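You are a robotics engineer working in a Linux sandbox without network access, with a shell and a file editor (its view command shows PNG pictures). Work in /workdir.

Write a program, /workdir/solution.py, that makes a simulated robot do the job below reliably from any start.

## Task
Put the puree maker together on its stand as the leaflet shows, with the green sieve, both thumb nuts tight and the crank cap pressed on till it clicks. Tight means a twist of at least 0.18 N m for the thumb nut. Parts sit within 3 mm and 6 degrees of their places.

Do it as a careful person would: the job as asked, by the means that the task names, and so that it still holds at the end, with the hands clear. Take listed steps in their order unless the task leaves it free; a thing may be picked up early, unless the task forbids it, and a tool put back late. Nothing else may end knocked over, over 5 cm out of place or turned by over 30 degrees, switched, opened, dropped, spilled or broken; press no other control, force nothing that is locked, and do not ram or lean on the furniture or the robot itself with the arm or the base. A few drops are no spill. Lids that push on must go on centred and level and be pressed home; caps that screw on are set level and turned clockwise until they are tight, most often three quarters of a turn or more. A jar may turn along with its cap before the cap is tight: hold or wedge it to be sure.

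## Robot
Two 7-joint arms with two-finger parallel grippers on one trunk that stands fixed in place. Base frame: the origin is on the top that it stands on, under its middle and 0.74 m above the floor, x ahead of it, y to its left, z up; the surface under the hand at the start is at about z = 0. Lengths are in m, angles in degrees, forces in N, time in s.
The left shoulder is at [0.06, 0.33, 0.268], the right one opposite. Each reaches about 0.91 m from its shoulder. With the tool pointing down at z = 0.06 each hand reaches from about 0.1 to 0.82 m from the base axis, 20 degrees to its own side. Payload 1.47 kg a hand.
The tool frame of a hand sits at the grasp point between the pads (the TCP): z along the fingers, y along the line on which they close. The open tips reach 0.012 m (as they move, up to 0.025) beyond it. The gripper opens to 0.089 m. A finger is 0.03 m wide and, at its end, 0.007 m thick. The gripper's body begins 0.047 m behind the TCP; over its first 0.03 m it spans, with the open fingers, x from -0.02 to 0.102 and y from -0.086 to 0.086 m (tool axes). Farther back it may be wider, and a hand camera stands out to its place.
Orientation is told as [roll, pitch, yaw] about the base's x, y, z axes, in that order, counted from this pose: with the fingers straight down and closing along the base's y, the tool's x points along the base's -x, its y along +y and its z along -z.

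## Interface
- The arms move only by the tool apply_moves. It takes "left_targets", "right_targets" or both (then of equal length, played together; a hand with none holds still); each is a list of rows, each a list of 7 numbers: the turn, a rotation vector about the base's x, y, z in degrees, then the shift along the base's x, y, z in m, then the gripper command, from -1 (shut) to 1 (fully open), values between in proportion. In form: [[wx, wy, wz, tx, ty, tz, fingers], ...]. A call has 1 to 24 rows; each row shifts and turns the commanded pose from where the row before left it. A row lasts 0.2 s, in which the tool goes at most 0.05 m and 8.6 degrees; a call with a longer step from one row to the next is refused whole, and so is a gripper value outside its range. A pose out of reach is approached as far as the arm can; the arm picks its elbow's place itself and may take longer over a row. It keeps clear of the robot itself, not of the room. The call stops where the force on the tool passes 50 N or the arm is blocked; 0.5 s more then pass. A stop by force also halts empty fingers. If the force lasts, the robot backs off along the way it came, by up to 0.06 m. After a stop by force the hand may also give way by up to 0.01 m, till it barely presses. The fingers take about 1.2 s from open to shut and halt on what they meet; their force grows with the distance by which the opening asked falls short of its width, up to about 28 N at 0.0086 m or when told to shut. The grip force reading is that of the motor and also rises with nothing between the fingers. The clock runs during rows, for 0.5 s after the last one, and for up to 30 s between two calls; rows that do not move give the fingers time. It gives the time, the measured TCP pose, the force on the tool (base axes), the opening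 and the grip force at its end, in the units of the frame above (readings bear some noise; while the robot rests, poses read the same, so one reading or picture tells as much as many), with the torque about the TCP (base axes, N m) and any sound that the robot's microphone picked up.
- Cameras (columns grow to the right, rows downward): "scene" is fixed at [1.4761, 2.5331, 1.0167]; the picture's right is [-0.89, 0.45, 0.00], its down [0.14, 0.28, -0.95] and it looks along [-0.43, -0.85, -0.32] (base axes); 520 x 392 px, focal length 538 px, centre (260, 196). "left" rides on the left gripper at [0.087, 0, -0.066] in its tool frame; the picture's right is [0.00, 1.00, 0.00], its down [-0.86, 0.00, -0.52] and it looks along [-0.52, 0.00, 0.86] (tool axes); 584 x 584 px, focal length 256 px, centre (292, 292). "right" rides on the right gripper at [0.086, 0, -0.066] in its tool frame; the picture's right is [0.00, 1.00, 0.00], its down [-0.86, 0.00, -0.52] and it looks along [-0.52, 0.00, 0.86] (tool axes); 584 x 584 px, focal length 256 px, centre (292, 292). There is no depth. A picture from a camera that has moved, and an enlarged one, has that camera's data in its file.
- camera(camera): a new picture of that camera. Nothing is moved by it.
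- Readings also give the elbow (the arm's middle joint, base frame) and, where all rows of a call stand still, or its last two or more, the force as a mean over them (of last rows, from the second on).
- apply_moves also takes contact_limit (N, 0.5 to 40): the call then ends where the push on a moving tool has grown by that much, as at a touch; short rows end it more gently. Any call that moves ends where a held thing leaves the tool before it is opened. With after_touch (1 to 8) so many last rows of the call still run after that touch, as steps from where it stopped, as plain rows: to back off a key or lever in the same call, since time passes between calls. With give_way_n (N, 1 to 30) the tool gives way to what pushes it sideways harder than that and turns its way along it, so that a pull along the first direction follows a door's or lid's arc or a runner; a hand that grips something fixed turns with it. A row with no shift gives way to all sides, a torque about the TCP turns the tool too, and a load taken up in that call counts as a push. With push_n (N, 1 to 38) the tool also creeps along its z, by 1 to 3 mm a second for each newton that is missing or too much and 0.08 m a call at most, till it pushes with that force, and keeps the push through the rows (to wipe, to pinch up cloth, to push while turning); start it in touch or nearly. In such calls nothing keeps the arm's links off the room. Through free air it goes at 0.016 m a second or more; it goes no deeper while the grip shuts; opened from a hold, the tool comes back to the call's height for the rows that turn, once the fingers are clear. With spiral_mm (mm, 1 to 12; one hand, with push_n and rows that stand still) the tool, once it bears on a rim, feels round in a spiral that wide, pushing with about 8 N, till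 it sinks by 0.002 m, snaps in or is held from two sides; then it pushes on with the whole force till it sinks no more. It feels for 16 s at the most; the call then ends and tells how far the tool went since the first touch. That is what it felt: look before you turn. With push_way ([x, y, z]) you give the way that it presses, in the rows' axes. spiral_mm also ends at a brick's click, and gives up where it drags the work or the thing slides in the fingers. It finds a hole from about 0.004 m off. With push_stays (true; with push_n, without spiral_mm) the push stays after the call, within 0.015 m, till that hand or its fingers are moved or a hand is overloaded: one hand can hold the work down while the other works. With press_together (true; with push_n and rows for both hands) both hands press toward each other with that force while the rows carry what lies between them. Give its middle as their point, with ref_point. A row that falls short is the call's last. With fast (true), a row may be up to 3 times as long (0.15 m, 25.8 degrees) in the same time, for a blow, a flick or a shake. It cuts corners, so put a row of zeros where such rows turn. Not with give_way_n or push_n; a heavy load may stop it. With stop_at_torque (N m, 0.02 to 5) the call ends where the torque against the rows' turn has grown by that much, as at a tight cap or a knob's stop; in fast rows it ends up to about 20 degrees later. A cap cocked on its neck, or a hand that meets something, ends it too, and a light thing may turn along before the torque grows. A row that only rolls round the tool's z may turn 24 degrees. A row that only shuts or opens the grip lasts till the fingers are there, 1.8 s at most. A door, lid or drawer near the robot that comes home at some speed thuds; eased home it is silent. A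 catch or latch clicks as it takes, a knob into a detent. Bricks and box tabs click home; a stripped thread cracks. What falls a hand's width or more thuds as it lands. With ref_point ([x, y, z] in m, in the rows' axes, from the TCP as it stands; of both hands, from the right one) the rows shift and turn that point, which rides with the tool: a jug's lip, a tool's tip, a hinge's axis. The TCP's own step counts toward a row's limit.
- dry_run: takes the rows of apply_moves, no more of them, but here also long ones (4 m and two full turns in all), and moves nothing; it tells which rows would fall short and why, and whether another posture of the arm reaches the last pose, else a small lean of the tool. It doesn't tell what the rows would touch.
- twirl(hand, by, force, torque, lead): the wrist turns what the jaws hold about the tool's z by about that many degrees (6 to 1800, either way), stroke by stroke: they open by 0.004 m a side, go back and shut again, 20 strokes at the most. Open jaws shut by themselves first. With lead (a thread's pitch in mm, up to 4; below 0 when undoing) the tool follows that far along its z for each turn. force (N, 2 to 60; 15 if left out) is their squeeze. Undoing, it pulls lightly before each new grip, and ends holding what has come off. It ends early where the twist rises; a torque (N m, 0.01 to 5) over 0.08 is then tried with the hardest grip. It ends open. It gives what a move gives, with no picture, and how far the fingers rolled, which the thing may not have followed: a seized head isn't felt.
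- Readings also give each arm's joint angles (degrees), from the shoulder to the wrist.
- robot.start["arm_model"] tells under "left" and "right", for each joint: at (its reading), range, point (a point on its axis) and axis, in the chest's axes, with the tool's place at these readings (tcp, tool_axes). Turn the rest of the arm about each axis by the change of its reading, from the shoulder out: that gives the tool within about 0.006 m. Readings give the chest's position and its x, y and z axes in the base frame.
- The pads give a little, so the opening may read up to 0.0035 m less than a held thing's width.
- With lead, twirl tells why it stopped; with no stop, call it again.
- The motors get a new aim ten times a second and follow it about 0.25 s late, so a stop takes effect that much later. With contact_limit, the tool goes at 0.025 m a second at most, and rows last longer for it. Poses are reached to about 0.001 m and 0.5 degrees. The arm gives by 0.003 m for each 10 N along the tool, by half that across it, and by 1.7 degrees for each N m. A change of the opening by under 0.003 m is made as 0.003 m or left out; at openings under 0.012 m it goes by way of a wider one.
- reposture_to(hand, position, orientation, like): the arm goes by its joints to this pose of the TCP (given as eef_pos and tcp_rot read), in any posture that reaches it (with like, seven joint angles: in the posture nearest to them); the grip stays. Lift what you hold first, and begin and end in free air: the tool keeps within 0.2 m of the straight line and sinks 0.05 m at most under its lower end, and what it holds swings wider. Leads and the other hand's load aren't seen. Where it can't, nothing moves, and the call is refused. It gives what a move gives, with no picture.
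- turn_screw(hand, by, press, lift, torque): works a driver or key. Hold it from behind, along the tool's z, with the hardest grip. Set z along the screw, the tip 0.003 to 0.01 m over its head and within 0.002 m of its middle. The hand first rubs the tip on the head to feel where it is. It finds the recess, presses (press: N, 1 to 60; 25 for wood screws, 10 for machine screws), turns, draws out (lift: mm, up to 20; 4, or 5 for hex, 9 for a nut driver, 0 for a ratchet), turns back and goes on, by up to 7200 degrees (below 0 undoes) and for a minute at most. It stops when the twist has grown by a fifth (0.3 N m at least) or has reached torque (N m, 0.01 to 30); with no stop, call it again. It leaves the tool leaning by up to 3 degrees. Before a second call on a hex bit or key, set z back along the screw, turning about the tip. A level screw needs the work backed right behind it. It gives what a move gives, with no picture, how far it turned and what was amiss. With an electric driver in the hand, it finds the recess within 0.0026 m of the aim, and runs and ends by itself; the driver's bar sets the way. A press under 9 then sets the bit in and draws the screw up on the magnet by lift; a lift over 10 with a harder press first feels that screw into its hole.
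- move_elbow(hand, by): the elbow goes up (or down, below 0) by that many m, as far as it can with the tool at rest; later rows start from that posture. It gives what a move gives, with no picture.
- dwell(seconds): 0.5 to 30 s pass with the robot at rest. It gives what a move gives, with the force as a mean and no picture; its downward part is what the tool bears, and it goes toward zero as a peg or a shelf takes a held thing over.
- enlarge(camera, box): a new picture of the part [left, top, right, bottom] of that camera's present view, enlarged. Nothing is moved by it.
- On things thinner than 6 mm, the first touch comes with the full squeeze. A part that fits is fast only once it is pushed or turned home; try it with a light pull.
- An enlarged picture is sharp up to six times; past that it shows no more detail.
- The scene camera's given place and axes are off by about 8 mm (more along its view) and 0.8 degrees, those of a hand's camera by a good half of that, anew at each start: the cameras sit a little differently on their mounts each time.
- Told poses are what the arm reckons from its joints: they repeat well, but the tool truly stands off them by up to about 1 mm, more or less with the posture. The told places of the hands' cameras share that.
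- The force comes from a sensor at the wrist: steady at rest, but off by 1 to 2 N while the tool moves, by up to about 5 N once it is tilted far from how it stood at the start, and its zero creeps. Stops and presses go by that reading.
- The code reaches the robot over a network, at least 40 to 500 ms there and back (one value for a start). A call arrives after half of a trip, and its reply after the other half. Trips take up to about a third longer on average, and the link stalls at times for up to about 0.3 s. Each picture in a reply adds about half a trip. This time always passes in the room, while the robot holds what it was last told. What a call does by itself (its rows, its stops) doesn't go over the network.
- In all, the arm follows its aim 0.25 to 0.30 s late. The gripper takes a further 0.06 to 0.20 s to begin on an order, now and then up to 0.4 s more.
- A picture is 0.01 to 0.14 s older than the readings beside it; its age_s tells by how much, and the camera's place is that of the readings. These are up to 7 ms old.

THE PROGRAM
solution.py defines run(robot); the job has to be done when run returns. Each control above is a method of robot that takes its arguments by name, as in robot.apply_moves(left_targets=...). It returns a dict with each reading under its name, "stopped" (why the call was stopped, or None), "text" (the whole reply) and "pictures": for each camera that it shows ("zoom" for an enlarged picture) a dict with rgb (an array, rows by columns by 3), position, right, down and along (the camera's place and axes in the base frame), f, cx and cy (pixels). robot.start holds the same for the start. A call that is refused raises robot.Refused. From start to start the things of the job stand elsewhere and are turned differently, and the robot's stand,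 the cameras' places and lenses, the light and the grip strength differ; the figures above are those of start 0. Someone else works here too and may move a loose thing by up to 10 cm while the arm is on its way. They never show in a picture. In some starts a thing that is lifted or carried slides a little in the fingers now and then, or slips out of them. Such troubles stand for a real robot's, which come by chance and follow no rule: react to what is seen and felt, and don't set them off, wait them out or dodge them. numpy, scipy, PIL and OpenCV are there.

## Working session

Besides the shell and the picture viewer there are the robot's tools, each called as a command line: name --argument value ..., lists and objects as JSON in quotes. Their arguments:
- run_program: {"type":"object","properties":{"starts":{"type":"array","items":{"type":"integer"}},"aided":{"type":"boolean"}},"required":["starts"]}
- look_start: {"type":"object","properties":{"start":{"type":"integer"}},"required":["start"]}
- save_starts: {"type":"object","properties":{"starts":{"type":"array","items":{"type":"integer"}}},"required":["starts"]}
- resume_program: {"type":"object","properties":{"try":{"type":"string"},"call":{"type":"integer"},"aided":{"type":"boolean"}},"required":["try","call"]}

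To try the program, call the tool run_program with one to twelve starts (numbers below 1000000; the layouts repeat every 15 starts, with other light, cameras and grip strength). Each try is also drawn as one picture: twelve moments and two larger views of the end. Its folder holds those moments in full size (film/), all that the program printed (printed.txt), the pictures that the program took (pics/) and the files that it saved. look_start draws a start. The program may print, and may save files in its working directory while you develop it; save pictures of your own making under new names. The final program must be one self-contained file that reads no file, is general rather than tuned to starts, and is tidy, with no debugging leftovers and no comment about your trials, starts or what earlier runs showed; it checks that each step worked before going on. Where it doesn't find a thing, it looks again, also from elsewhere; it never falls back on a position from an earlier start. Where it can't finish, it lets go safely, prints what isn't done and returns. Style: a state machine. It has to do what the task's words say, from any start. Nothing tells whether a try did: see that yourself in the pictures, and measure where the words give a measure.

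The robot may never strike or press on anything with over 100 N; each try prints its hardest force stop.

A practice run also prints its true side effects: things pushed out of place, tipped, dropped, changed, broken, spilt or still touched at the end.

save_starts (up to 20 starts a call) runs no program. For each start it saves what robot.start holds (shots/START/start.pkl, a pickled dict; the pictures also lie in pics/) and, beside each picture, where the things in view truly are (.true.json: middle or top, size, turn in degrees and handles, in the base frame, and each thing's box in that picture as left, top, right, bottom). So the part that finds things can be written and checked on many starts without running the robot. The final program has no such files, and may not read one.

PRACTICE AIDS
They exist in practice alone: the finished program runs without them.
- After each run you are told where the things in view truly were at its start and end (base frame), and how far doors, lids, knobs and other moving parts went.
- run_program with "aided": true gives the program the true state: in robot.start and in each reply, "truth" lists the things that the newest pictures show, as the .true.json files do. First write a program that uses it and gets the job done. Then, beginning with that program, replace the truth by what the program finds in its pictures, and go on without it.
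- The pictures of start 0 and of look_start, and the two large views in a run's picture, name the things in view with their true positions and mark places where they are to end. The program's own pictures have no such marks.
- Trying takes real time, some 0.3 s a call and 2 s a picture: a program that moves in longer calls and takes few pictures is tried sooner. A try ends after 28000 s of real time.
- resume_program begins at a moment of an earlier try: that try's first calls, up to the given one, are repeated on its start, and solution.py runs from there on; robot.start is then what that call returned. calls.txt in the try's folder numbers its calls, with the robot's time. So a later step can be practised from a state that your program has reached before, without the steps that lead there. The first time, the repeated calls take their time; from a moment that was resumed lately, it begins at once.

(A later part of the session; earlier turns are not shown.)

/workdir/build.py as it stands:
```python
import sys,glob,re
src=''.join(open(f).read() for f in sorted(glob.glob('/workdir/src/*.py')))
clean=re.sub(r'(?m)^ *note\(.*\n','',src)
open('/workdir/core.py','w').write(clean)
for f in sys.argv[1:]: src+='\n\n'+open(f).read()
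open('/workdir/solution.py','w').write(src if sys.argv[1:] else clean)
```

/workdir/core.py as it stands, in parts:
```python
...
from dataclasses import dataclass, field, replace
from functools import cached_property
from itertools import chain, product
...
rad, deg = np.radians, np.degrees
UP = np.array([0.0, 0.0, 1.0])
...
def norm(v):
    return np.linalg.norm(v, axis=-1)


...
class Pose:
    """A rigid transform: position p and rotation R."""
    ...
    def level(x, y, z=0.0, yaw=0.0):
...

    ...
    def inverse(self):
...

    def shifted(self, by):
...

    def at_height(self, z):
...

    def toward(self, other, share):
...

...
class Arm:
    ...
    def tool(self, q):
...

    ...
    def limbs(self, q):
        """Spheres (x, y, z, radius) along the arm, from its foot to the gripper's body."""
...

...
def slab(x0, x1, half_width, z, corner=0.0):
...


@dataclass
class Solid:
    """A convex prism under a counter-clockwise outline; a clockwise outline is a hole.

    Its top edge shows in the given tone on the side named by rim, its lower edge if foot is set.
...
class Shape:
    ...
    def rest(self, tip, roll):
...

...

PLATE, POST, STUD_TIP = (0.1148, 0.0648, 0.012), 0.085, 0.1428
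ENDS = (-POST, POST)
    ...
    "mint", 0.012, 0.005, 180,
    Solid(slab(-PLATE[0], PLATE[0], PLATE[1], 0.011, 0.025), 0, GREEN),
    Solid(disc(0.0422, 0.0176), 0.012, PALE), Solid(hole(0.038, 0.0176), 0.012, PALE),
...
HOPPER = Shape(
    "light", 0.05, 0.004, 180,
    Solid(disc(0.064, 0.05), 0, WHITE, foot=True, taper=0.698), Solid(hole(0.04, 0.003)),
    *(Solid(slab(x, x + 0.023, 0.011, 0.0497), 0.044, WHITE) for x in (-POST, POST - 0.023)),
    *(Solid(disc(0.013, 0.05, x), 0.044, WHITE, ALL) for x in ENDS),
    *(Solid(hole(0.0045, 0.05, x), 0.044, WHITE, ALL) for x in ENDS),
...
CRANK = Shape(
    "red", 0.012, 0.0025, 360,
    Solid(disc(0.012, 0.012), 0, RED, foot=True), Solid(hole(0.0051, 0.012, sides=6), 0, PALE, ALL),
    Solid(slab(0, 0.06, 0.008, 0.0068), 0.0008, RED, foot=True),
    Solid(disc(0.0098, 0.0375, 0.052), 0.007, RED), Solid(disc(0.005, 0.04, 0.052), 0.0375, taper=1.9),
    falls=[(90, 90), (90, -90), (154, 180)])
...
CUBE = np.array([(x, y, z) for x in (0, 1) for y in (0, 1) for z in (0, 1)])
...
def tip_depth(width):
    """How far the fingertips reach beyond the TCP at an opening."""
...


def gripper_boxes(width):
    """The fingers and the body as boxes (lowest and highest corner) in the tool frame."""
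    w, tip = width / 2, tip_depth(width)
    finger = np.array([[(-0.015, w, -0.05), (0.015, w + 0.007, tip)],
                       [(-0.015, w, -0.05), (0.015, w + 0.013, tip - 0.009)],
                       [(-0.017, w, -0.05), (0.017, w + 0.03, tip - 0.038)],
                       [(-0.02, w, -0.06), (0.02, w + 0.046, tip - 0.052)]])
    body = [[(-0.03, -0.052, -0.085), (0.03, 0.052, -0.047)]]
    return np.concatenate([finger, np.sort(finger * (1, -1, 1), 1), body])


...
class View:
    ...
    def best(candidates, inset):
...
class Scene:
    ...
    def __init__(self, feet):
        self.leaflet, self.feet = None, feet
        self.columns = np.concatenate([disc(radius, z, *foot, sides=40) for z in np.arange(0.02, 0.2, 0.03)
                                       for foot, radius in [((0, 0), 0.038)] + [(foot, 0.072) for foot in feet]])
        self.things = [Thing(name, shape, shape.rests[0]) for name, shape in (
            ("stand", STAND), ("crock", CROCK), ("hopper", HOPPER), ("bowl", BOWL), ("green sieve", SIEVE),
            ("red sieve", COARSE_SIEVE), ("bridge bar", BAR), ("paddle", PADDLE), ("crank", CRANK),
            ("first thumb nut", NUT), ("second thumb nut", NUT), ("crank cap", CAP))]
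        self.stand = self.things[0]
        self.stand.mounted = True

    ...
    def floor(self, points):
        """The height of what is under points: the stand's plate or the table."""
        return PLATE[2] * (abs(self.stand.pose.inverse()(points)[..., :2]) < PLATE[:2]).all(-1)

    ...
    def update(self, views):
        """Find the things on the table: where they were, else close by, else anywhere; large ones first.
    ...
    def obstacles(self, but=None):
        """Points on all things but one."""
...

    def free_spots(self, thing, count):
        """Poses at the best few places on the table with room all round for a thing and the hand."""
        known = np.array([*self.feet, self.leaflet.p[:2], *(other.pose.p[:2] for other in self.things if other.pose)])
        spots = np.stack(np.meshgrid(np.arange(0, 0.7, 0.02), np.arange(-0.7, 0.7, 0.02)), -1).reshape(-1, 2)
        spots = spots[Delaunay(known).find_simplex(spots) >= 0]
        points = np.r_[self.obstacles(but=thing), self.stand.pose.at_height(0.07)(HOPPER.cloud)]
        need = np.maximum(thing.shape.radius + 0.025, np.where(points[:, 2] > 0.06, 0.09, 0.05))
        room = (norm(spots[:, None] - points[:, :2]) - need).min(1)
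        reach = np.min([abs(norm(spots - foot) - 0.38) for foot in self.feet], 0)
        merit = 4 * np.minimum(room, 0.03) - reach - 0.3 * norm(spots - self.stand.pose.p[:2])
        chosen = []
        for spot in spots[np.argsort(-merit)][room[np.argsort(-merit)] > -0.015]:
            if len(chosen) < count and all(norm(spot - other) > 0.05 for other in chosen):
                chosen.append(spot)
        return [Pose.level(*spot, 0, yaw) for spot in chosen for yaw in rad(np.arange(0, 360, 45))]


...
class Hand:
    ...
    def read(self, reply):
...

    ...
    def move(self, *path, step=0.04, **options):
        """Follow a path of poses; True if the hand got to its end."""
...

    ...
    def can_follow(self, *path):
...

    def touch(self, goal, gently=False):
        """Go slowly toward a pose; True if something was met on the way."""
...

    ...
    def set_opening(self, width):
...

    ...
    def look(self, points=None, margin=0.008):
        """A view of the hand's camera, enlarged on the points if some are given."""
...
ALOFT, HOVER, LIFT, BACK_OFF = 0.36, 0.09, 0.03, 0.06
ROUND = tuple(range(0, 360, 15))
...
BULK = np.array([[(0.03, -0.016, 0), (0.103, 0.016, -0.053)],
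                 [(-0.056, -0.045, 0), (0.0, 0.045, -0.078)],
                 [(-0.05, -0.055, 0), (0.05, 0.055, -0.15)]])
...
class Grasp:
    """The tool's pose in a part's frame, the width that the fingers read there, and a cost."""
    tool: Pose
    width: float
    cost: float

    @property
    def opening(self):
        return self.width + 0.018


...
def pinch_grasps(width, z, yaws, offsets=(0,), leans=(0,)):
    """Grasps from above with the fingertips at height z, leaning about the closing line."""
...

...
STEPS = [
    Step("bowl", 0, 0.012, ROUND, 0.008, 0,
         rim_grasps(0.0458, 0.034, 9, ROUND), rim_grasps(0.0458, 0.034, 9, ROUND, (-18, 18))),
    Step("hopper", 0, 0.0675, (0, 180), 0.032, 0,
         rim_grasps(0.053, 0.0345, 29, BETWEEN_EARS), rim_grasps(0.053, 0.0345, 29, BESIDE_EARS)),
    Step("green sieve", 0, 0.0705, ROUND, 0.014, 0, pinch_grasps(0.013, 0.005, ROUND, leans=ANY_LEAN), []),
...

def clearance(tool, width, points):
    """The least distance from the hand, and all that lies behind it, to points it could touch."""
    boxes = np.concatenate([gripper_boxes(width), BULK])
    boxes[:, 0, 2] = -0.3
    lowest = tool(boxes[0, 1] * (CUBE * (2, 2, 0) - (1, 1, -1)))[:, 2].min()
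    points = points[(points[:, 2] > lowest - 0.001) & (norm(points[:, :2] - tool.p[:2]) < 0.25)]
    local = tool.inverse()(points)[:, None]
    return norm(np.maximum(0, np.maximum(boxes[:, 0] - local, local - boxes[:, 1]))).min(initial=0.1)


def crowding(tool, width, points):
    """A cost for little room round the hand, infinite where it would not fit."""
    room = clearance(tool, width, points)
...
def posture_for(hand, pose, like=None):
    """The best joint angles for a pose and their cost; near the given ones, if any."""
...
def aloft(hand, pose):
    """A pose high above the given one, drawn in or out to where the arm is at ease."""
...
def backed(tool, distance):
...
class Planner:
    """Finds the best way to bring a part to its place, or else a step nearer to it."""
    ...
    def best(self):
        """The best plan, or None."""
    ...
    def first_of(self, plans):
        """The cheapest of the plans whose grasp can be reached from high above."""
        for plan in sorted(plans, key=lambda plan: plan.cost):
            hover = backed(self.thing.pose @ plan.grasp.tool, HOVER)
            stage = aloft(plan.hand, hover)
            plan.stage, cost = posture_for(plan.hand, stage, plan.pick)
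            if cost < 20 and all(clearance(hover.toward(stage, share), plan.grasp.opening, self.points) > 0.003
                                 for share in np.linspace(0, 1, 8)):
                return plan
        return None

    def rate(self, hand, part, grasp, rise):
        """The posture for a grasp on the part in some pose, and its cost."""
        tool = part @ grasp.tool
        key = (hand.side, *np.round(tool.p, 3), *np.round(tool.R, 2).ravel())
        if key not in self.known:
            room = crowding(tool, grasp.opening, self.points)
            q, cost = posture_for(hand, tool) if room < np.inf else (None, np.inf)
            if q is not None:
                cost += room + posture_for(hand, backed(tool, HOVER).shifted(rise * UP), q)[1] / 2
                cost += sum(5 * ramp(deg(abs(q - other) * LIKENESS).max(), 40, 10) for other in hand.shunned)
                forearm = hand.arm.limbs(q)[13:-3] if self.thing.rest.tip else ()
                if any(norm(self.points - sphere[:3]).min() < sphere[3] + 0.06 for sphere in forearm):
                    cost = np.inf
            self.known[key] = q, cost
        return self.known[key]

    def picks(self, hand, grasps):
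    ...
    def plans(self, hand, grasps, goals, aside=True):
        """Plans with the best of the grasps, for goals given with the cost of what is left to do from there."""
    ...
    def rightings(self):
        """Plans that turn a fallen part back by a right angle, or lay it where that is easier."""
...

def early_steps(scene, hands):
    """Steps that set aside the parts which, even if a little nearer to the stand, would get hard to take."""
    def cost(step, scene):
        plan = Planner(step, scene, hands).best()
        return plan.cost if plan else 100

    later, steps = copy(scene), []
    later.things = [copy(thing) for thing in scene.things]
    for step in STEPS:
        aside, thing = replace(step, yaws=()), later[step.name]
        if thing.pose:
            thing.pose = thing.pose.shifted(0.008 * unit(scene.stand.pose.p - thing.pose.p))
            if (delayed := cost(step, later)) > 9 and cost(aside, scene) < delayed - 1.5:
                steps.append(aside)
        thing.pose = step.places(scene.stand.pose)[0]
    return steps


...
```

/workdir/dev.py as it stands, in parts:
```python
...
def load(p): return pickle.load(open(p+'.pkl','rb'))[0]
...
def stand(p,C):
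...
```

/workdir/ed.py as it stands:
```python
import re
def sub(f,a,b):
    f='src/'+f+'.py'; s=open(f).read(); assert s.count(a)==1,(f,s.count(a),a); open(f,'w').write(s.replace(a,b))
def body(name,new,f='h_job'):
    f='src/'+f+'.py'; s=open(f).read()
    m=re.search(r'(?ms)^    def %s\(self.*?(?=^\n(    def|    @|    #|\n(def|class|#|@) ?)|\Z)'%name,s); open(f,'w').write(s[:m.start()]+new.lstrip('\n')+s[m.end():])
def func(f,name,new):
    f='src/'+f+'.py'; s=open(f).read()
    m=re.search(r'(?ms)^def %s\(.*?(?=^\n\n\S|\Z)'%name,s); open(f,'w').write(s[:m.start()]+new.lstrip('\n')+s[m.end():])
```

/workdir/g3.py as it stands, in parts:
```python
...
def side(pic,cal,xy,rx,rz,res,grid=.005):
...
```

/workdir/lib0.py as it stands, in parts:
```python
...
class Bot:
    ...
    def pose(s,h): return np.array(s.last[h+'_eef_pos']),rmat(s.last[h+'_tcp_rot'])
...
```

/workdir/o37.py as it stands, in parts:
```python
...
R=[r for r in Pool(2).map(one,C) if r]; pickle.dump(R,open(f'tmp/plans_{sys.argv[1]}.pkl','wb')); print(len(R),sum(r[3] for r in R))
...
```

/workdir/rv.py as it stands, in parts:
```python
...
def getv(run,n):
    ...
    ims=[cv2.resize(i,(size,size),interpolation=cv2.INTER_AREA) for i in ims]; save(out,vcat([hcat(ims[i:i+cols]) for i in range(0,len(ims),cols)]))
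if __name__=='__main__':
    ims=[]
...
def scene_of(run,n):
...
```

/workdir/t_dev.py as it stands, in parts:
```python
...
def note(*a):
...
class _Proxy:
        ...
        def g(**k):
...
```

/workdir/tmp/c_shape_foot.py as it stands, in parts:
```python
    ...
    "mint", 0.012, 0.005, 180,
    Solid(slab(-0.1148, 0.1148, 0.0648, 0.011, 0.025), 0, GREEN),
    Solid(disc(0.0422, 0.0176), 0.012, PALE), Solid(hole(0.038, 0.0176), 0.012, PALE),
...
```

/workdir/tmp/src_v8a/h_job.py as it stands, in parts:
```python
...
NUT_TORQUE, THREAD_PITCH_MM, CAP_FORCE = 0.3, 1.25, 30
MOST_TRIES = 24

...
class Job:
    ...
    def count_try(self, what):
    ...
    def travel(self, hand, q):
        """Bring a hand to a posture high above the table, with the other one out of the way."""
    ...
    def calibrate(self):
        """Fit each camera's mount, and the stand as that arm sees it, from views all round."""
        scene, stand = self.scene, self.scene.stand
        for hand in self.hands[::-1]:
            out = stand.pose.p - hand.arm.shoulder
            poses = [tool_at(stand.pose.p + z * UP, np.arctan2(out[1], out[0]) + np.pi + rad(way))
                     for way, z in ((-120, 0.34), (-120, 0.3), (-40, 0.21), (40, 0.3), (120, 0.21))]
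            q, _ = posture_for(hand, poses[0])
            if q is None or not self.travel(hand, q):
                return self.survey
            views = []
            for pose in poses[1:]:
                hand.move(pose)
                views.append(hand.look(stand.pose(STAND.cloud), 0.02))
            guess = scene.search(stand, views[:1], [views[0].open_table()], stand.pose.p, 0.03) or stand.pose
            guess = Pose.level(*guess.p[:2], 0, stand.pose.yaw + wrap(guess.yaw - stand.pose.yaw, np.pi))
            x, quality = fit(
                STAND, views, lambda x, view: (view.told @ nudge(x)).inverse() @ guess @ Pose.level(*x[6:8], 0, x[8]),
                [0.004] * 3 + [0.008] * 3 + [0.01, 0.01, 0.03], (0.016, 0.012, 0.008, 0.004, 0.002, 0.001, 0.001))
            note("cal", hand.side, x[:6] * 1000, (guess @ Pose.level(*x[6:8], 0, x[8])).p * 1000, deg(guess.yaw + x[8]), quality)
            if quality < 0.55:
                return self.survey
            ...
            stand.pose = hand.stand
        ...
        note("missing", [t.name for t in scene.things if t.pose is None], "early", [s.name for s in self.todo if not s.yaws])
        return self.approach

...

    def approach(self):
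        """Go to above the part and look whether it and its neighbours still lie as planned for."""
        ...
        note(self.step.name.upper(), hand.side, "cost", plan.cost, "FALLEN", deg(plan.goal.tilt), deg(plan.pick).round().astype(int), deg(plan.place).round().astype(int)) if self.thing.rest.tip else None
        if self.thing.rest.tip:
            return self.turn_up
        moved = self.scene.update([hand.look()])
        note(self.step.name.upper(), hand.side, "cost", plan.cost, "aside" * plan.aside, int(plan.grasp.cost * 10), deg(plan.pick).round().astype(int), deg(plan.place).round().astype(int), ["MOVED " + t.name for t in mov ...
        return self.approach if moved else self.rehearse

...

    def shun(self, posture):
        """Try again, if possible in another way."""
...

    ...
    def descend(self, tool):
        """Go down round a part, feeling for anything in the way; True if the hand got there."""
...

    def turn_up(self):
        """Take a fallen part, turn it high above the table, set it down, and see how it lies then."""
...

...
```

```bash
cd /workdir; python3 - <<'E'
from ed import *
import re
sub('c_shape','PLATE, POST, STUD_TIP = (0.1148, 0.0648, 0.012), 0.085, 0.1428','PLATE, POST, STUD_TIP = (0.115, 0.065, 0.012), 0.085, 0.1428')
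sub('c_shape','slab(-PLATE[0], PLATE[0], PLATE[1], 0.011, 0.025)','slab(-0.1148, 0.1148, 0.0648, 0.011, 0.025)')
body('free_spots','''
    def merits(self, thing, spots):
        """How well places suit a thing; minus infinity off the known table or without room for it and the hand."""
        known = np.array([*self.feet, self.leaflet.p[:2], *(other.pose.p[:2] for other in self.things if other.pose)])
        points = np.r_[self.obstacles(but=thing), self.stand.pose.at_height(0.07)(HOPPER.cloud)]
        room = np.min([cKDTree(points[points[:, 2] > z, :2]).query(spots)[0] - max(thing.shape.radius + 0.025, need)
                       for z, need in ((-1, 0.05), (0.06, 0.09))], 0)
        reach = np.min([abs(norm(spots - foot) - 0.38) for foot in self.feet], 0)
        merits = 4 * np.minimum(room, 0.03) - reach - 0.3 * norm(spots - self.stand.pose.p[:2])
        return np.where((Delaunay(known).find_simplex(spots) >= 0) & (room > -0.015), merits, -np.inf)

    def free_spots(self, thing, count):
        """Poses at the best few places on the table for a thing."""
        spots = np.stack(np.meshgrid(np.arange(0, 0.7, 0.02), np.arange(-0.7, 0.7, 0.02)), -1).reshape(-1, 2)
        merits, chosen = self.merits(thing, spots), []
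        for spot in spots[np.argsort(-merits)[:np.isfinite(merits).sum()]]:
            if len(chosen) < count and all(norm(spot - other) > 0.05 for other in chosen):
                chosen.append(spot)
        return [Pose.level(*spot, 0, yaw) for spot in chosen for yaw in rad(np.arange(0, 360, 45))]
''','e_scene')
sub('g_plan','''    """The tool's pose in a part's frame, the width that the fingers read there, and a cost."""''','''    """The tool's pose in a part's frame, the width that the fingers read there (0 to push it), and a cost."""''')
sub('g_plan','return self.width + 0.018','return self.width and self.width + 0.018')
sub('g_plan','''        if self.thing.rest.tip:
            return self.first_of(self.rightings())
        step = self.step
''','''        step, skin = self.step, self.thing.skin
        half_on_plate = (skin[:, 2] < self.scene.floor(skin) - 0.003).any()
        if half_on_plate and (sweep := self.first_of(self.sweeps())):
            return sweep
        if self.thing.rest.tip:
            return self.first_of(self.rightings())
''')
sub('g_plan','''forearm = hand.arm.limbs(q)[13:-3] if self.thing.rest.tip else ()''','''forearm = hand.arm.limbs(q)[13:-3] if tool.tilt < rad(153) else ()''')
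sub('g_plan','''

def early_steps(''','''
    def sweeps(self):
        """Plans that push the part along a clear line to open ground with the shut fingers."""
        thing, skin, floor, points = self.thing, self.thing.skin, self.scene.floor, self.points
        tree = cKDTree(points[points[:, 2] > 1.25 * floor(points) * floor(skin).any()])
        lengths = np.arange(0, 0.21, 0.01)
        for way in rad(ROUND):
            frame = Pose.level(*skin.mean(0)[:2], 0, way)
            pushes = lengths[:, None] * frame.R[:, 0]
            gaps = np.minimum.accumulate([tree.query(skin + push)[0].min() for push in pushes])
            costs = 30 * (lengths - self.scene.merits(thing, (frame.p + pushes)[:, :2]))
            costs[(gaps < min(gaps[0], 0.01) - 0.002) | (lengths < 0.04)] = np.inf
            goals = [(thing.pose.shifted(pushes[i]), costs[i]) for i in np.argsort(costs)[:6:2] if costs[i] < np.inf]
            local = frame.inverse()(skin)
            behind = (local[:, 0] - 0.018 - 0.02 * (local[:, 2] > 0.04))[abs(local[:, 1]) < 0.025].min()
            start = frame @ Pose((behind, 0, 0))
            grasps = [replace(grasp, tool=thing.pose.inverse() @ start @ grasp.tool)
                      for z in (0.003, PLATE[2] + 0.002) if goals and floor(start.p) < z < skin[:, 2].max() - 0.004
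                      for grasp in pinch_grasps(0, z, (90, -90), leans=(0, -25, 25, -45, 45, -60, 60))]
            for plan in chain(*(self.plans(hand, grasps, goals) for hand in self.hands)):
                if self.clear(thing.pose @ plan.grasp.tool, plan.goal @ plan.grasp.tool, 0):
                    yield plan


def early_steps(''')
sub('g_plan','''            if cost < 20 and all(clearance(hover.toward(stage, share), plan.grasp.opening, self.points) > 0.003
                                 for share in np.linspace(0, 1, 8)):
                return plan
        return None
''','''            if cost < 20 and self.clear(hover, stage, plan.grasp.opening):
                return plan
        return None

    def clear(self, start, end, width):
        """Whether the hand can go straight from one pose to another without touching other things."""
        return all(clearance(start.toward(end, share), width, self.points) > 0.003 for share in np.linspace(0, 1, 12))
''')
# job
s=open('src/h_job.py').read()
a=s.index('    def approach(self):'); b=s.index('    def shun(self')
s=s[:a].replace('self.approach','self.choose')+'''    def choose(self):
        """Plan how to take the part; where that is hard, set aside a neighbour or push the part into the open."""
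        self.count_try(self.step.name)
        if self.thing.pose is None:
            return self.search
        planner = Planner(self.step, self.scene, self.hands)
        self.plan = planner.best()
        if self.plan is None or self.plan.cost > HARD:
            if not self.step.yaws:
                return self.next_step
            if self.make_room():
                return self.choose
            self.plan = planner.first_of(planner.sweeps()) or self.plan
        return self.approach if self.plan else self.search

    def make_room(self):
        """Put first a step that sets aside a neighbour of the part, each at most once; False if there is none."""
        def gap(step):
            other = self.scene[step.name]
            if other is self.thing or other.pose is None or other.mounted or other in self.set_aside:
                return np.inf
            return norm(other.cloud - self.thing.middle).min()

        for step in sorted(STEPS, key=gap):
            aside = replace(step, yaws=())
            if gap(step) < 0.1 and Planner(aside, self.scene, self.hands).best():
                note("  ROOM", step.name, gap(step))
                self.set_aside.append(self.scene[step.name])
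                self.todo.insert(0, aside)
                return True
        return False

    def approach(self):
        """Go to above the part and look whether it and its neighbours still lie as planned for."""
        plan, hand = self.plan, self.plan.hand
        if not (hand is self.hand and abs(hand.q - plan.stage).max() < rad(12) or self.travel(hand, plan.stage)):
            return self.shun(plan.pick)
        hand.set_opening(plan.grasp.opening)
        note(self.step.name.upper(), hand.side, "cost", plan.cost, "FALLEN" if plan.grasp.width else "SWEEP", deg(plan.goal.tilt), 180 - deg((self.thing.pose @ plan.grasp.tool).tilt), plan.goal.p - self.thing.pose.p, deg(plan.pick).round().astype(int), deg(plan.place).round().astype(int)) if self.thing.rest.tip or not plan.grasp.width else None
        if not plan.grasp.width:
            return self.sweep
        if self.thing.rest.tip:
            return self.turn_up
        moved = self.scene.update([hand.look()])
        note(self.step.name.upper(), hand.side, "cost", plan.cost, "aside" * plan.aside, int(plan.grasp.cost * 10), deg(plan.pick).round().astype(int), deg(plan.place).round().astype(int), ["MOVED " + t.name for t in moved])
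        return self.choose if moved else self.rehearse

'''+s[b:].replace('self.approach','self.choose')
open('src/h_job.py','w').write(s)
sub('h_job','''    def turn_up(self):''','''    def sweep(self):
        """Push the part into the open with the shut fingers, and see how it lies then."""
        hand, plan = self.hand, self.plan
        start, end = self.thing.pose @ plan.grasp.tool, plan.goal @ plan.grasp.tool
        hover, out = backed(start, HOVER), backed(end, HOVER)
        if not (hand.can_follow(hover, start, end, out, aloft(hand, out)) and hand.move(hover)):
            return self.shun(plan.pick)
        if self.descend(start) and hand.touch(end):
            hand.shunned.append(plan.pick)
        note("  swept", (hand.pose.p - end.p) * 1000, hand.force)
        hand.move(backed(hand.pose, HOVER))
        return self.search

    def turn_up(self):''')
sub('h_job','MOST_TRIES = 24','HARD, MOST_TRIES = 25, 30  # A plan that costs more is a last resort.')
E
python3 build.py t_dev.py; cat > o38.py <<'E'
from rv import *
import time
np.set_printoptions(precision=3,suppress=True,linewidth=200)
def setup(run,n):
    sc,hands,step=scene_of(run,n)
    for s in STEPS[:STEPS.index(step)]: sc[s.name].mounted=True
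    for h in hands: h.stand=sc.stand.pose
    return sc,hands,step
def show(p,sc,t,t0):
    print('  ',p and (p.hand.side,round(p.cost,1),'SWEEP' if not p.grasp.width else 'grasp',round(180-deg((t.pose@p.grasp.tool).tilt)),sc.stand.pose.R.T@(p.goal.p-t.pose.p),sc.stand.pose.inverse()((t.pose@p.grasp.tool)((0,0,.0247)))),round(time.time()-t0,1))
if __name__=='__main__':
    sc,hands,step=setup('024_116',71); t=sc['crank']; t.pose=t.rest=None; v=getv('024_116',71); sc.update([v]); t.rest=min(CRANK.rests,key=lambda r:norm(r.pose.R[2]-t.pose.R[2]))
    t0=time.time(); show(Planner(step,sc,hands).best(),sc,t,t0)
    sc,hands,step=setup('024_119',95); t=sc['crank'];  t.rest=min(CRANK.rests,key=lambda r:norm(r.pose.R[2]-t.pose.R[2])); step=STEPS[-2]
    t0=time.time(); pl=Planner(step,sc,hands); show(pl.best(),sc,t,t0); show(pl.first_of(pl.sweeps()),sc,t,t0)
E
python3 o38.py; python3 o37.py new2 new
```

```text
   None 2.3
   None 1.3
   ('left', np.float64(13.4), 'SWEEP', 45, array([ 0.057, -0.056,  0.   ]), array([ 0.112, -0.021,  0.025])) 4.4
78 70.0
('024_112', 23, 'crank cap', 1.51, ('right', np.float64(11.7), True, [-2, 21, 12, 125, 7, 57, 20])) 
     (6.6, ('right', np.float64(5.9), True, [30, 18, -5, 126, -8, 59, -15]))
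('024_112', 35, 'hopper', 0.1, ('right', np.float64(0.9), False, [34, 6, 2, 142, 37, 49, -50])) 
     (2.48, ('right', np.float64(29.8), True, [131, -56, -71, 173, -83, 78, -35]))
('024_112', 45, 'hopper', 0.1, ('right', np.float64(1.0), False, [38, 7, -2, 142, 37, 49, -50])) 
     (2.82, ('right', np.float64(28.7), True, [132, -56, -71, 173, -84, 78, -35]))
('024_113', 21, 'hopper', 0.08, ('left', np.float64(0.5), False, [-43, 5, 30, 143, -9, 61, -95])) 
     (2.96, ('right', np.float64(13.1), True, [35, 31, 24, 111, 11, 55, 50]))
('024_114', 29, 'hopper', 0.06, ('right', np.float64(1.1), False, [21, 59, 27, 67, 8, 56, 0])) 
     (0.08, ('left', np.float64(2.7), False, [77, 28, -73, 150, -2, 10, -20]))
('024_114', 39, 'hopper', 0.06, ('right', np.float64(1.2), False, [20, 62, 29, 62, 4, 59, 0])) 
     (0.1, ('left', np.float64(2.8), False, [76, 28, -72, 150, 2, 8, -25]))
('024_117', 27, 'hopper', 0.11, ('right', np.float64(0.6), False, [8, 20, 28, 126, 16, 56, 130])) 
     (5.51, ('right', np.float64(5.2), True, [39, 10, 1, 144, 0, 26, -20]))
('024_117', 37, 'hopper', 0.11, ('right', np.float64(0.6), False, [9, 20, 27, 126, 16, 56, 130])) 
     (4.43, ('right', np.float64(5.1), True, [39, 10, 0, 143, 0, 26, -20]))
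```

```bash
cd /workdir; python3 - <<'E'
from ed import *
sub('g_plan','if tool.tilt < rad(153) else ()','if self.thing.rest.tip or not grasp.width else ()')
sub('c_shape','PLATE, POST, STUD_TIP = (0.115, 0.065, 0.012), 0.085, 0.1428','PLATE_TOP, POST, STUD_TIP = 0.012, 0.085, 0.1428')
sub('c_shape','slab(-0.1148, 0.1148, 0.0648, 0.011, 0.025)','slab(-0.1148, 0.1148, 0.0648, 0.011, 0.025)')
sub('e_scene','''        return PLATE[2] * (abs(self.stand.pose.inverse()(points)[..., :2]) < PLATE[:2]).all(-1)''','''        beyond = np.maximum(0, abs(self.stand.pose.inverse()(points)[..., :2]) - (0.09, 0.04))
        return PLATE_TOP * (norm(beyond) < 0.0255)''')
sub('e_scene','PLATE[2]','PLATE_TOP'); sub('g_plan','PLATE[2]','PLATE_TOP')
E
python3 build.py t_dev.py; python3 o37.py new2 new; cat > tmp/dbg.py <<'E'
import sys; sys.path.insert(0,'.')
from o38 import *
sc,hands,step=setup('024_116',71); t=sc['crank']; t.pose=t.rest=None; v=getv('024_116',71); sc.update([v]); t.rest=min(CRANK.rests,key=lambda r:norm(r.pose.R[2]-t.pose.R[2]))
pl=Planner(step,sc,hands); S=sc.stand.pose; print(S.p,deg(S.yaw),S.inverse()(t.pose([(0,0,.006),(.052,0,.03)])))
op=pl.plans
def plans(hand,grasps,goals,aside=True):
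    if hand.side=='left' and goals: print('dir',S.R.T@(goals[0][0].p-t.pose.p),'n',len(grasps),'clear',np.array([clearance(t.pose@g.tool,0,pl.points)*1e3 for g in grasps]).round().astype(int))
    r=list(op(hand,grasps,goals,aside))
    if goals: print('    ',hand.side,len(list(pl.picks(hand,grasps))),len(r))
    return r
pl.plans=plans
print(len(list(pl.sweeps())))
E
python3 tmp/dbg.py
```

```text
78 63.53
('024_112', 23, 'crank cap', 1.51, ('right', np.float64(11.7), True, [-2, 21, 12, 125, 7, 57, 20])) 
     (8.15, ('right', np.float64(5.9), True, [30, 18, -5, 126, -8, 59, -15]))
('024_113', 21, 'hopper', 0.08, ('left', np.float64(0.5), False, [-43, 5, 30, 143, -9, 61, -95])) 
     (3.92, ('right', np.float64(13.1), True, [35, 31, 24, 111, 11, 55, 50]))
('024_117', 15, 'second thumb nut', 1.65, ('left', np.float64(9.3), False, [-72, 58, 6, 62, -5, 60, 50])) 
     (2.42, ('right', np.float64(10.7), True, [-59, -33, 56, 175, 75, 54, 35]))
('024_117', 27, 'hopper', 0.11, ('right', np.float64(0.6), False, [8, 20, 28, 126, 16, 56, 130])) 
     (5.26, ('right', np.float64(5.2), True, [39, 10, 1, 144, 0, 26, -20]))
[0.309 0.195 0.   ] -134.74625976728058 [[ 0.097 -0.085  0.024]
 [ 0.059 -0.042  0.024]]
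dir [-0.156 -0.089  0.   ] n 14 clear [ 0  0  0  0 15  0 17  0 17  0 17  0 17  0]
     left 1 0
     right 1 0
dir [-0.092 -0.092  0.   ] n 14 clear [ 0  0  0  0  8  0 18  0 12  0 15  0 18  0]
     left 1 0
     right 1 0
dir [ 0.077 -0.078  0.   ] n 14 clear [0 0 0 0 0 0 0 0 0 0 0 0 0 0]
     left 0 0
     right 0 0
dir [ 0.121 -0.071  0.   ] n 14 clear [0 0 0 0 0 0 0 0 0 0 0 0 0 0]
     left 0 0
     right 0 0
dir [ 0.135 -0.037  0.   ] n 14 clear [0 0 0 0 0 0 0 0 0 0 0 0 0 0]
     left 0 0
     right 0 0
dir [ 0.14  -0.001  0.   ] n 14 clear [0 0 0 0 0 0 0 0 0 0 0 0 0 0]
     left 0 0
     right 0 0
dir [0.145 0.038 0.   ] n 14 clear [0 0 0 0 0 0 0 0 0 0 0 0 0 0]
     left 0 0
     right 0 0
0
```

```bash
cd /workdir; python3 - <<'E'
from ed import *
sub('g_plan','''

@dataclass
class Step:''','''

def any_grasps(thing, floor):
    """Grasps from all sides on any narrow bit of a part, however it lies."""
    skin = thing.skin
    middle = Pose((skin.min(0) + skin.max(0)) * (0.5, 0.5, 0))
    offsets = np.arange(-0.042, 0.043, 0.007)
    for z in (0.002, PLATE_TOP + 0.002):
        for grasp in pinch_grasps(0.02, z, ROUND, offsets, (-60, -45, -30, -15, 0, 15, 30)):
            tool = middle @ grasp.tool
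            x, y, depth = (tool.inverse()(skin) - tip_depth(0.02) * UP).T
            inner, outer = y[(abs(x) < 0.011) & (depth < -0.005)], y[(abs(x) < 0.02) & (depth < 0.003)]
            if (len(inner) > 0.15 * len(skin) and np.ptp(outer) < min(np.ptp(inner) + 0.004, 0.034)
                    and depth.min() > -0.06 and floor(tool(tip_depth(0.02) * UP)) < z):
                tool = tool @ Pose((0, (outer.min() + outer.max()) / 2, 0))
                yield Grasp(thing.pose.inverse() @ tool, np.ptp(outer), grasp.cost + 20 * norm((tool.p - middle.p)[:2]))


@dataclass
class Step:''')
sub('g_plan','''    def sweeps(self):''','''    def shiftings(self):
        grasps = list(any_grasps(self.thing, self.scene.floor))
        goals = [(spot @ self.thing.rest.pose, 6) for spot in self.scene.free_spots(self.thing, 6)]
        return chain(*(self.plans(hand, grasps, goals) for hand in self.hands))

    def sweeps(self):''')
sub('g_plan','if self.thing.rest.tip or not grasp.width else ()','if self.thing.rest.tip or not grasp.width or tool.tilt < rad(140) else ()')
sub('g_plan','''        half_on_plate = (skin[:, 2] < self.scene.floor(skin) - 0.003).any()
''','''        half_on_plate = np.mean(skin[:, 2] < self.scene.floor(skin) - 0.003) > 0.07
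''')
E
python3 build.py t_dev.py; cat > o39.py <<'E'
# coverage of recovery plans for parts dropped on or near the plate
from o38 import *
from multiprocessing import Pool
def cases(N,seed):
    rng=np.random.default_rng(seed); C=[]
    for f in sorted(glob.glob('runs/02[14]_*/v/*.pkl')):
        d=pickle.load(open(f,'rb'))
        if d['fn'][0]=='approach' and d['step'] in('first thumb nut','crank','crank cap') and d['things']['hopper'][0] is not None and d['things']['hopper'][0][0][2]>.05 and d['things']['bridge bar'][0][0][2]>.1: C.append((f.split('/')[1].replace('_start','_'),int(f[-7:-4])))
    return [(*C[rng.integers(len(C))],int(rng.integers(1e6))) for _ in range(N)]
def place(run,n,seed):
    rng=np.random.default_rng(seed); sc,hands,step=setup(run,n); t=sc[step.name]; S=sc.stand.pose
    P_=sc.obstacles(but=t); tree=cKDTree(P_[P_[:,2]>1.25*sc.floor(P_)])
    while True:
        t.rest=t.shape.rests[rng.integers(len(t.shape.rests))]; xy=rng.uniform((-.17,-.12),(.17,.12)); p=S((*xy,0))
        t.pose=Pose.level(*p[:2],sc.floor(p),rng.uniform(0,7))@t.rest.pose; f=sc.floor(t.skin)
        if norm(xy)<.05 or tree.query(t.skin)[0].min()<.004: continue
        if step.name!='crank' and 0<f.mean()<.006: continue
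        return sc,hands,step,t,xy,f.mean()/.012
def one(a):
    sc,hands,step,t,xy,on=place(*a); pl=Planner(step,sc,hands); r=[]; t0=time.time()
    pl.sweeps,sw=lambda:[],pl.sweeps
    for g in(pl.best,lambda:pl.first_of(pl.shiftings()),lambda:pl.first_of(sw())):
        p=g(); r.append(p.cost if p else 99)
    return (a,step.name,t.rest.tip,xy,on,r,time.time()-t0)
if __name__=='__main__':
    R=Pool(2).map(one,cases(int(sys.argv[1]),1),1); pickle.dump(R,open('tmp/cov.pkl','wb'))
    for r in sorted(R,key=lambda r:norm(r[3])):
        if r[5][0]>25 or r[4]>0: print(r[0][0],r[1][:7],r[2],r[3],round(r[4],1),np.round(r[5]),round(r[6]))
    A=np.array([r[5] for r in R])<60; on=np.array([r[4]>0 for r in R])
    for m in(on,~on): print(m.sum(),A[m].mean(0),(A[m][:,0]|A[m][:,1]).mean(),(A[m][:,0]|A[m][:,2]).mean(),A[m].any(1).mean())
E
timeout 570 python3 o39.py 70
```

```text
(no output)
```

```bash
cd /workdir; cat > tmp/dbg.py <<'E'
import sys; sys.path.insert(0,'.')
from o39 import *
import cProfile,pstats
C=cases(70,1); pickle.dump(C,open('tmp/covc.pkl','wb'))
pr=cProfile.Profile(); pr.enable()
for c in C[:3]: print(one(c),flush=True)
pr.disable(); pstats.Stats(pr).sort_stats('cumtime').print_stats(14)
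E
export OMP_NUM_THREADS=1 OPENBLAS_NUM_THREADS=1; timeout 300 python3 tmp/dbg.py | cut -c1-170
```

```text
(('021_56', 72, 511821), 'crank cap', 0, array([-0.004, -0.084]), np.float64(0.0), [99, 99, 99], 10.037338972091675)
(('024_117', 67, 950463), 'first thumb nut', 90, array([0.069, 0.097]), np.float64(0.0), [99, np.float64(7.67329049500644), np.float64(5.810922061355252)], 23.34963464736
(('021_45', 67, 144159), 'first thumb nut', 180, array([ 0.086, -0.102]), np.float64(0.0), [np.float64(22.03820325912472), np.float64(19.58859106596976), 99], 14.69037485
         9533037 function calls (9459235 primitive calls) in 48.130 seconds

   Ordered by: cumulative time
   List reduced from 295 to 14 due to restriction <14>

   ncalls  tottime  percall  cumtime  percall filename:lineno(function)
        3    0.000    0.000   48.131   16.044 /workdir/o39.py:19(one)
       10    0.002    0.000   46.837    4.684 /workdir/core.py:1113(first_of)
77076/3288    0.041    0.000   46.701    0.014 {built-in method builtins.sorted}
    11560    0.240    0.000   40.263    0.003 /workdir/core.py:1127(rate)
     1990    0.024    0.000   36.405    0.018 /workdir/core.py:1150(plans)
    12262   18.530    0.002   32.119    0.003 /workdir/core.py:1024(clearance)
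        3    0.000    0.000   28.791    9.597 /workdir/o39.py:22(<lambda>)
    10604    0.050    0.000   27.683    0.003 /workdir/core.py:1034(crowding)
      730    0.030    0.000   24.091    0.033 /workdir/core.py:1143(picks)
   158085    0.199    0.000   17.001    0.000 /workdir/core.py:25(norm)
   355340   14.381    0.000   14.381    0.000 {method 'reduce' of 'numpy.ufunc' objects}
      133    0.265    0.002   11.568    0.087 /workdir/core.py:1178(sweeps)
        3    0.000    0.000    7.709    2.570 /workdir/core.py:1098(best)
```

```bash
cd /workdir; python3 - <<'E'
from ed import *
func('g_plan','clearance','''
def clearance(tool, width, points):
    """The least distance, up to 0.025, from the hand and all that lies behind it to points it could touch."""
    boxes = np.concatenate([gripper_boxes(width), BULK])
    boxes[:, 0, 2] = -0.3
    lowest = tool(boxes[0, 1] * (CUBE * (2, 2, 0) - (1, 1, -1)))[:, 2].min()
    points = points[(points[:, 2] > lowest - 0.001) & (norm(points[:, :2] - tool.p[:2]) < 0.25)]
    local = tool.inverse()(points).T
    x, y, z = (np.maximum(0, np.maximum(low[:, None] - along, along - high[:, None]))
               for along, low, high in zip(local, boxes[:, 0].T, boxes[:, 1].T))
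    return np.sqrt((x * x + y * y + z * z).min(initial=0.01))
''')
sub('a_base','return np.linalg.norm(v, axis=-1)','return np.sqrt(np.einsum("...i,...i", v, v))')
sub('g_plan','The least distance, up to 0.025, from the hand and all that lies behind it to points','The least distance from the hand, and all that lies behind it, to points')
sub('d_view','def gripper_boxes','@lru_cache(maxsize=64)\ndef gripper_boxes')
sub('a_base','import cached_property','import cached_property, lru_cache')
E
python3 build.py t_dev.py; sed -i 's/^C=cases.*/C=pickle.load(open("tmp\/covc.pkl","rb"))/' tmp/dbg.py; timeout 300 python3 tmp/dbg.py | cut -c1-170
```

```text
(('021_56', 72, 511821), 'crank cap', 0, array([-0.004, -0.084]), np.float64(0.0), [99, 99, 99], 5.631760835647583)
(('024_117', 67, 950463), 'first thumb nut', 90, array([0.069, 0.097]), np.float64(0.0), [99, np.float64(7.67329049500644), np.float64(5.810922061355252)], 12.56768274307
(('021_45', 67, 144159), 'first thumb nut', 180, array([ 0.086, -0.102]), np.float64(0.0), [np.float64(22.03820325912472), np.float64(19.58859106596976), 99], 7.789331912
         9132244 function calls (9058440 primitive calls) in 26.057 seconds

   Ordered by: cumulative time
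   List reduced from 296 to 14 due to restriction <14>

   ncalls  tottime  percall  cumtime  percall filename:lineno(function)
        3    0.000    0.000   26.059    8.686 /workdir/o39.py:19(one)
       10    0.002    0.000   24.263    2.426 /workdir/core.py:1116(first_of)
77076/3288    0.046    0.000   23.960    0.007 {built-in method builtins.sorted}
    11560    0.246    0.000   20.816    0.002 /workdir/core.py:1130(rate)
     1990    0.027    0.000   18.455    0.009 /workdir/core.py:1153(plans)
        3    0.000    0.000   16.110    5.370 /workdir/o39.py:22(<lambda>)
    12262    4.000    0.000   10.045    0.001 /workdir/core.py:1025(clearance)
      730    0.029    0.000    9.745    0.013 /workdir/core.py:1146(picks)
    10604    0.051    0.000    8.936    0.001 /workdir/core.py:1037(crowding)
     6398    0.488    0.000    7.859    0.001 /workdir/core.py:1052(posture_for)
     6398    1.467    0.000    5.615    0.001 /workdir/core.py:151(postures)
        3    0.000    0.000    5.154    1.718 /workdir/core.py:1101(best)
      133    0.301    0.002    4.718    0.035 /workdir/core.py:1181(sweeps)
    49048    4.464    0.000    4.464    0.000 /workdir/core.py:1032(<genexpr>)
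```

```bash
cd /workdir; export OMP_NUM_THREADS=1 OPENBLAS_NUM_THREADS=1; timeout 570 python3 o39.py 70
```

```text
024_119 crank c 90 [0.001 0.058] 0.8 [99. 10. 15.] 6
024_114 crank c 0 [0.038 0.045] 1.0 [99. 11. 99.] 4
024_119 first t 180 [ 0.033 -0.048] 1.0 [99 99 99] 3
024_119 first t 90 [-0.009  0.058] 0.7 [99. 10. 15.] 6
024_120 first t 90 [ 0.064 -0.004] 1.0 [99. 26. 99.] 3
024_117 first t 180 [-0.023  0.06 ] 0.7 [99. 12.  9.] 6
024_115 first t 0 [0.043 0.051] 1.0 [ 9. 19. 10.] 3
021_54 crank c 180 [-0.061 -0.027] 1.0 [99 99 99] 4
024_119 crank c 180 [ 0.049 -0.046] 1.0 [99 99 99] 3
024_112 first t 90 [0.031 0.062] 0.6 [99.  9.  8.] 7
021_53 crank 0 [ 0.055 -0.044] 1.0 [99 99 99] 1
024_114 first t 90 [ 0.066 -0.032] 1.0 [99 99 99] 3
021_56 first t 0 [ 0.057 -0.05 ] 1.0 [38. 99. 99.] 2
021_45 crank c 180 [-0.074  0.02 ] 1.0 [99 99 99] 4
021_56 crank c 0 [-0.004 -0.084] 0.0 [99 99 99] 4
021_45 crank 90 [-0.067  0.052] 0.4 [99. 17. 10.] 2
024_115 crank c 90 [-0.063  0.065] 0.6 [99.  8.  7.] 8
024_113 crank 0 [-0.068 -0.062] 0.3 [12. 12. 99.] 4
024_117 first t 0 [-0.007 -0.094] 0.0 [99 99 99] 1
024_118 crank 154 [-0.093 -0.022] 0.8 [99 99 99] 2
021_46 crank 0 [-0.09   0.034] 0.6 [ 8. 10. 18.] 4
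021_52 crank 154 [ 0.028 -0.093] 0.1 [99 99 99] 2
021_49 crank c 90 [ 0.059 -0.079] 0.0 [99. 15. 13.] 4
024_119 crank 90 [0.066 0.084] 0.3 [99. 11.  6.] 10
021_54 crank c 180 [-0.091 -0.06 ] 0.7 [8. 9. 9.] 10
021_54 crank c 0 [-0.104  0.047] 0.8 [8. 8. 6.] 11
021_57 first t 90 [0.107 0.042] 0.8 [99.  9.  8.] 8
021_56 crank c 180 [-0.102 -0.059] 0.5 [8. 9. 8.] 10
024_117 first t 90 [0.069 0.097] 0.0 [99.  8.  6.] 9
024_119 crank c 90 [0.088 0.085] 0.0 [99.  9.  4.] 12
024_120 crank 154 [-0.129  0.025] 0.2 [ 3. 10.  8.] 6
024_105 crank 90 [-0.132  0.023] 0.3 [1. 8. 6.] 7
024_118 crank c 180 [-0.115 -0.075] 0.0 [99 99 99] 5
024_117 crank 154 [-0.119  0.068] 0.5 [99.  8.  6.] 6
021_54 first t 90 [ 0.107 -0.087] 0.0 [99.  8. 20.] 7
024_105 crank 90 [-0.124  0.064] 0.3 [1. 7. 6.] 7
024_121 crank 90 [-0.143  0.031] 0.0 [1. 7. 5.] 9
021_50 crank 90 [0.139 0.046] 0.0 [99. 99. 16.] 2
024_117 crank 154 [ 0.154 -0.075] 0.0 [99.  6.  4.] 5
30 [0.367 0.7   0.6  ] 0.7333333333333333 0.6666666666666666 0.7333333333333333
40 [0.775 0.9   0.85 ] 0.9 0.925 0.925
```

```bash
cd /workdir; export OMP_NUM_THREADS=1 OPENBLAS_NUM_THREADS=1; cat > tmp/dbg.py <<'E'
import sys; sys.path.insert(0,'.')
from o39 import *
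import collections
R=pickle.load(open('tmp/cov.pkl','rb'))
for r in sorted(R,key=lambda r:-norm(r[3])):
    if min(r[5][:2])<60: continue
    sc,hands,step,t,xy,on=place(*r[0]); pl=Planner(step,sc,hands); G=list(any_grasps(t,sc.floor)); S=sc.stand.pose
    ok=[g for g in G if clearance(t.pose@g.tool,g.opening,pl.points)>.003]; out=[]
    for h in hands:
        c=collections.Counter(); best=-1
        for g in ok:
            tool=t.pose@g.tool; q,cost=posture_for(h,tool)
            if q is None: c['ik']+=1; continue
            if posture_for(h,backed(tool,HOVER).shifted(.08*UP),q)[0] is None: c['hover']+=1; continue
            m=min(norm(pl.points-s[:3]).min()-s[3] for s in h.arm.limbs(q)[13:-3]); best=max(best,m)
            c['fore' if m<.06 else 'ok']+=1
        out.append((h.side[0],dict(c),round(best,3)))
    print(r[0][0],r[1][:7],r[2],xy,'base',t.middle[:2],len(G),len(ok),out,len(sc.free_spots(t,6))//8)
E
python3 tmp/dbg.py
```

```text
021_50 crank 90 [0.139 0.046] base [0.242 0.064] 29 0 [('l', {}, -1), ('r', {}, -1)] 6
024_118 crank c 180 [-0.115 -0.075] base [0.155 0.22 ] 746 0 [('l', {}, -1), ('r', {}, -1)] 6
021_52 crank 154 [ 0.028 -0.093] base [ 0.254 -0.273] 246 1 [('l', {'fore': 1}, np.float64(0.048)), ('r', {'ik': 1}, -1)] 6
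024_118 crank 154 [-0.093 -0.022] base [0.209 0.198] 146 0 [('l', {}, -1), ('r', {}, -1)] 6
024_117 first t 0 [-0.007 -0.094] base [ 0.23  -0.249] 340 0 [('l', {}, -1), ('r', {}, -1)] 6
021_56 crank c 0 [-0.004 -0.084] base [0.251 0.256] 1047 12 [('l', {'fore': 11, 'ik': 1}, np.float64(0.056)), ('r', {'ik': 11, 'fore': 1}, np.float64(0.055))] 6
021_45 crank c 180 [-0.074  0.02 ] base [0.374 0.233] 788 0 [('l', {}, -1), ('r', {}, -1)] 6
024_114 first t 90 [ 0.066 -0.032] base [0.239 0.17 ] 1108 1 [('l', {'fore': 1}, np.float64(0.017)), ('r', {'fore': 1}, np.float64(0.04))] 6
021_53 crank 0 [ 0.055 -0.044] base [0.137 0.05 ] 162 0 [('l', {}, -1), ('r', {}, -1)] 6
024_119 crank c 180 [ 0.049 -0.046] base [0.24  0.193] 1000 1 [('l', {'fore': 1}, np.float64(0.024)), ('r', {'fore': 1}, np.float64(0.044))] 6
021_54 crank c 180 [-0.061 -0.027] base [0.332 0.257] 796 0 [('l', {}, -1), ('r', {}, -1)] 6
024_119 first t 180 [ 0.033 -0.048] base [0.25  0.205] 921 0 [('l', {}, -1), ('r', {}, -1)] 6
```

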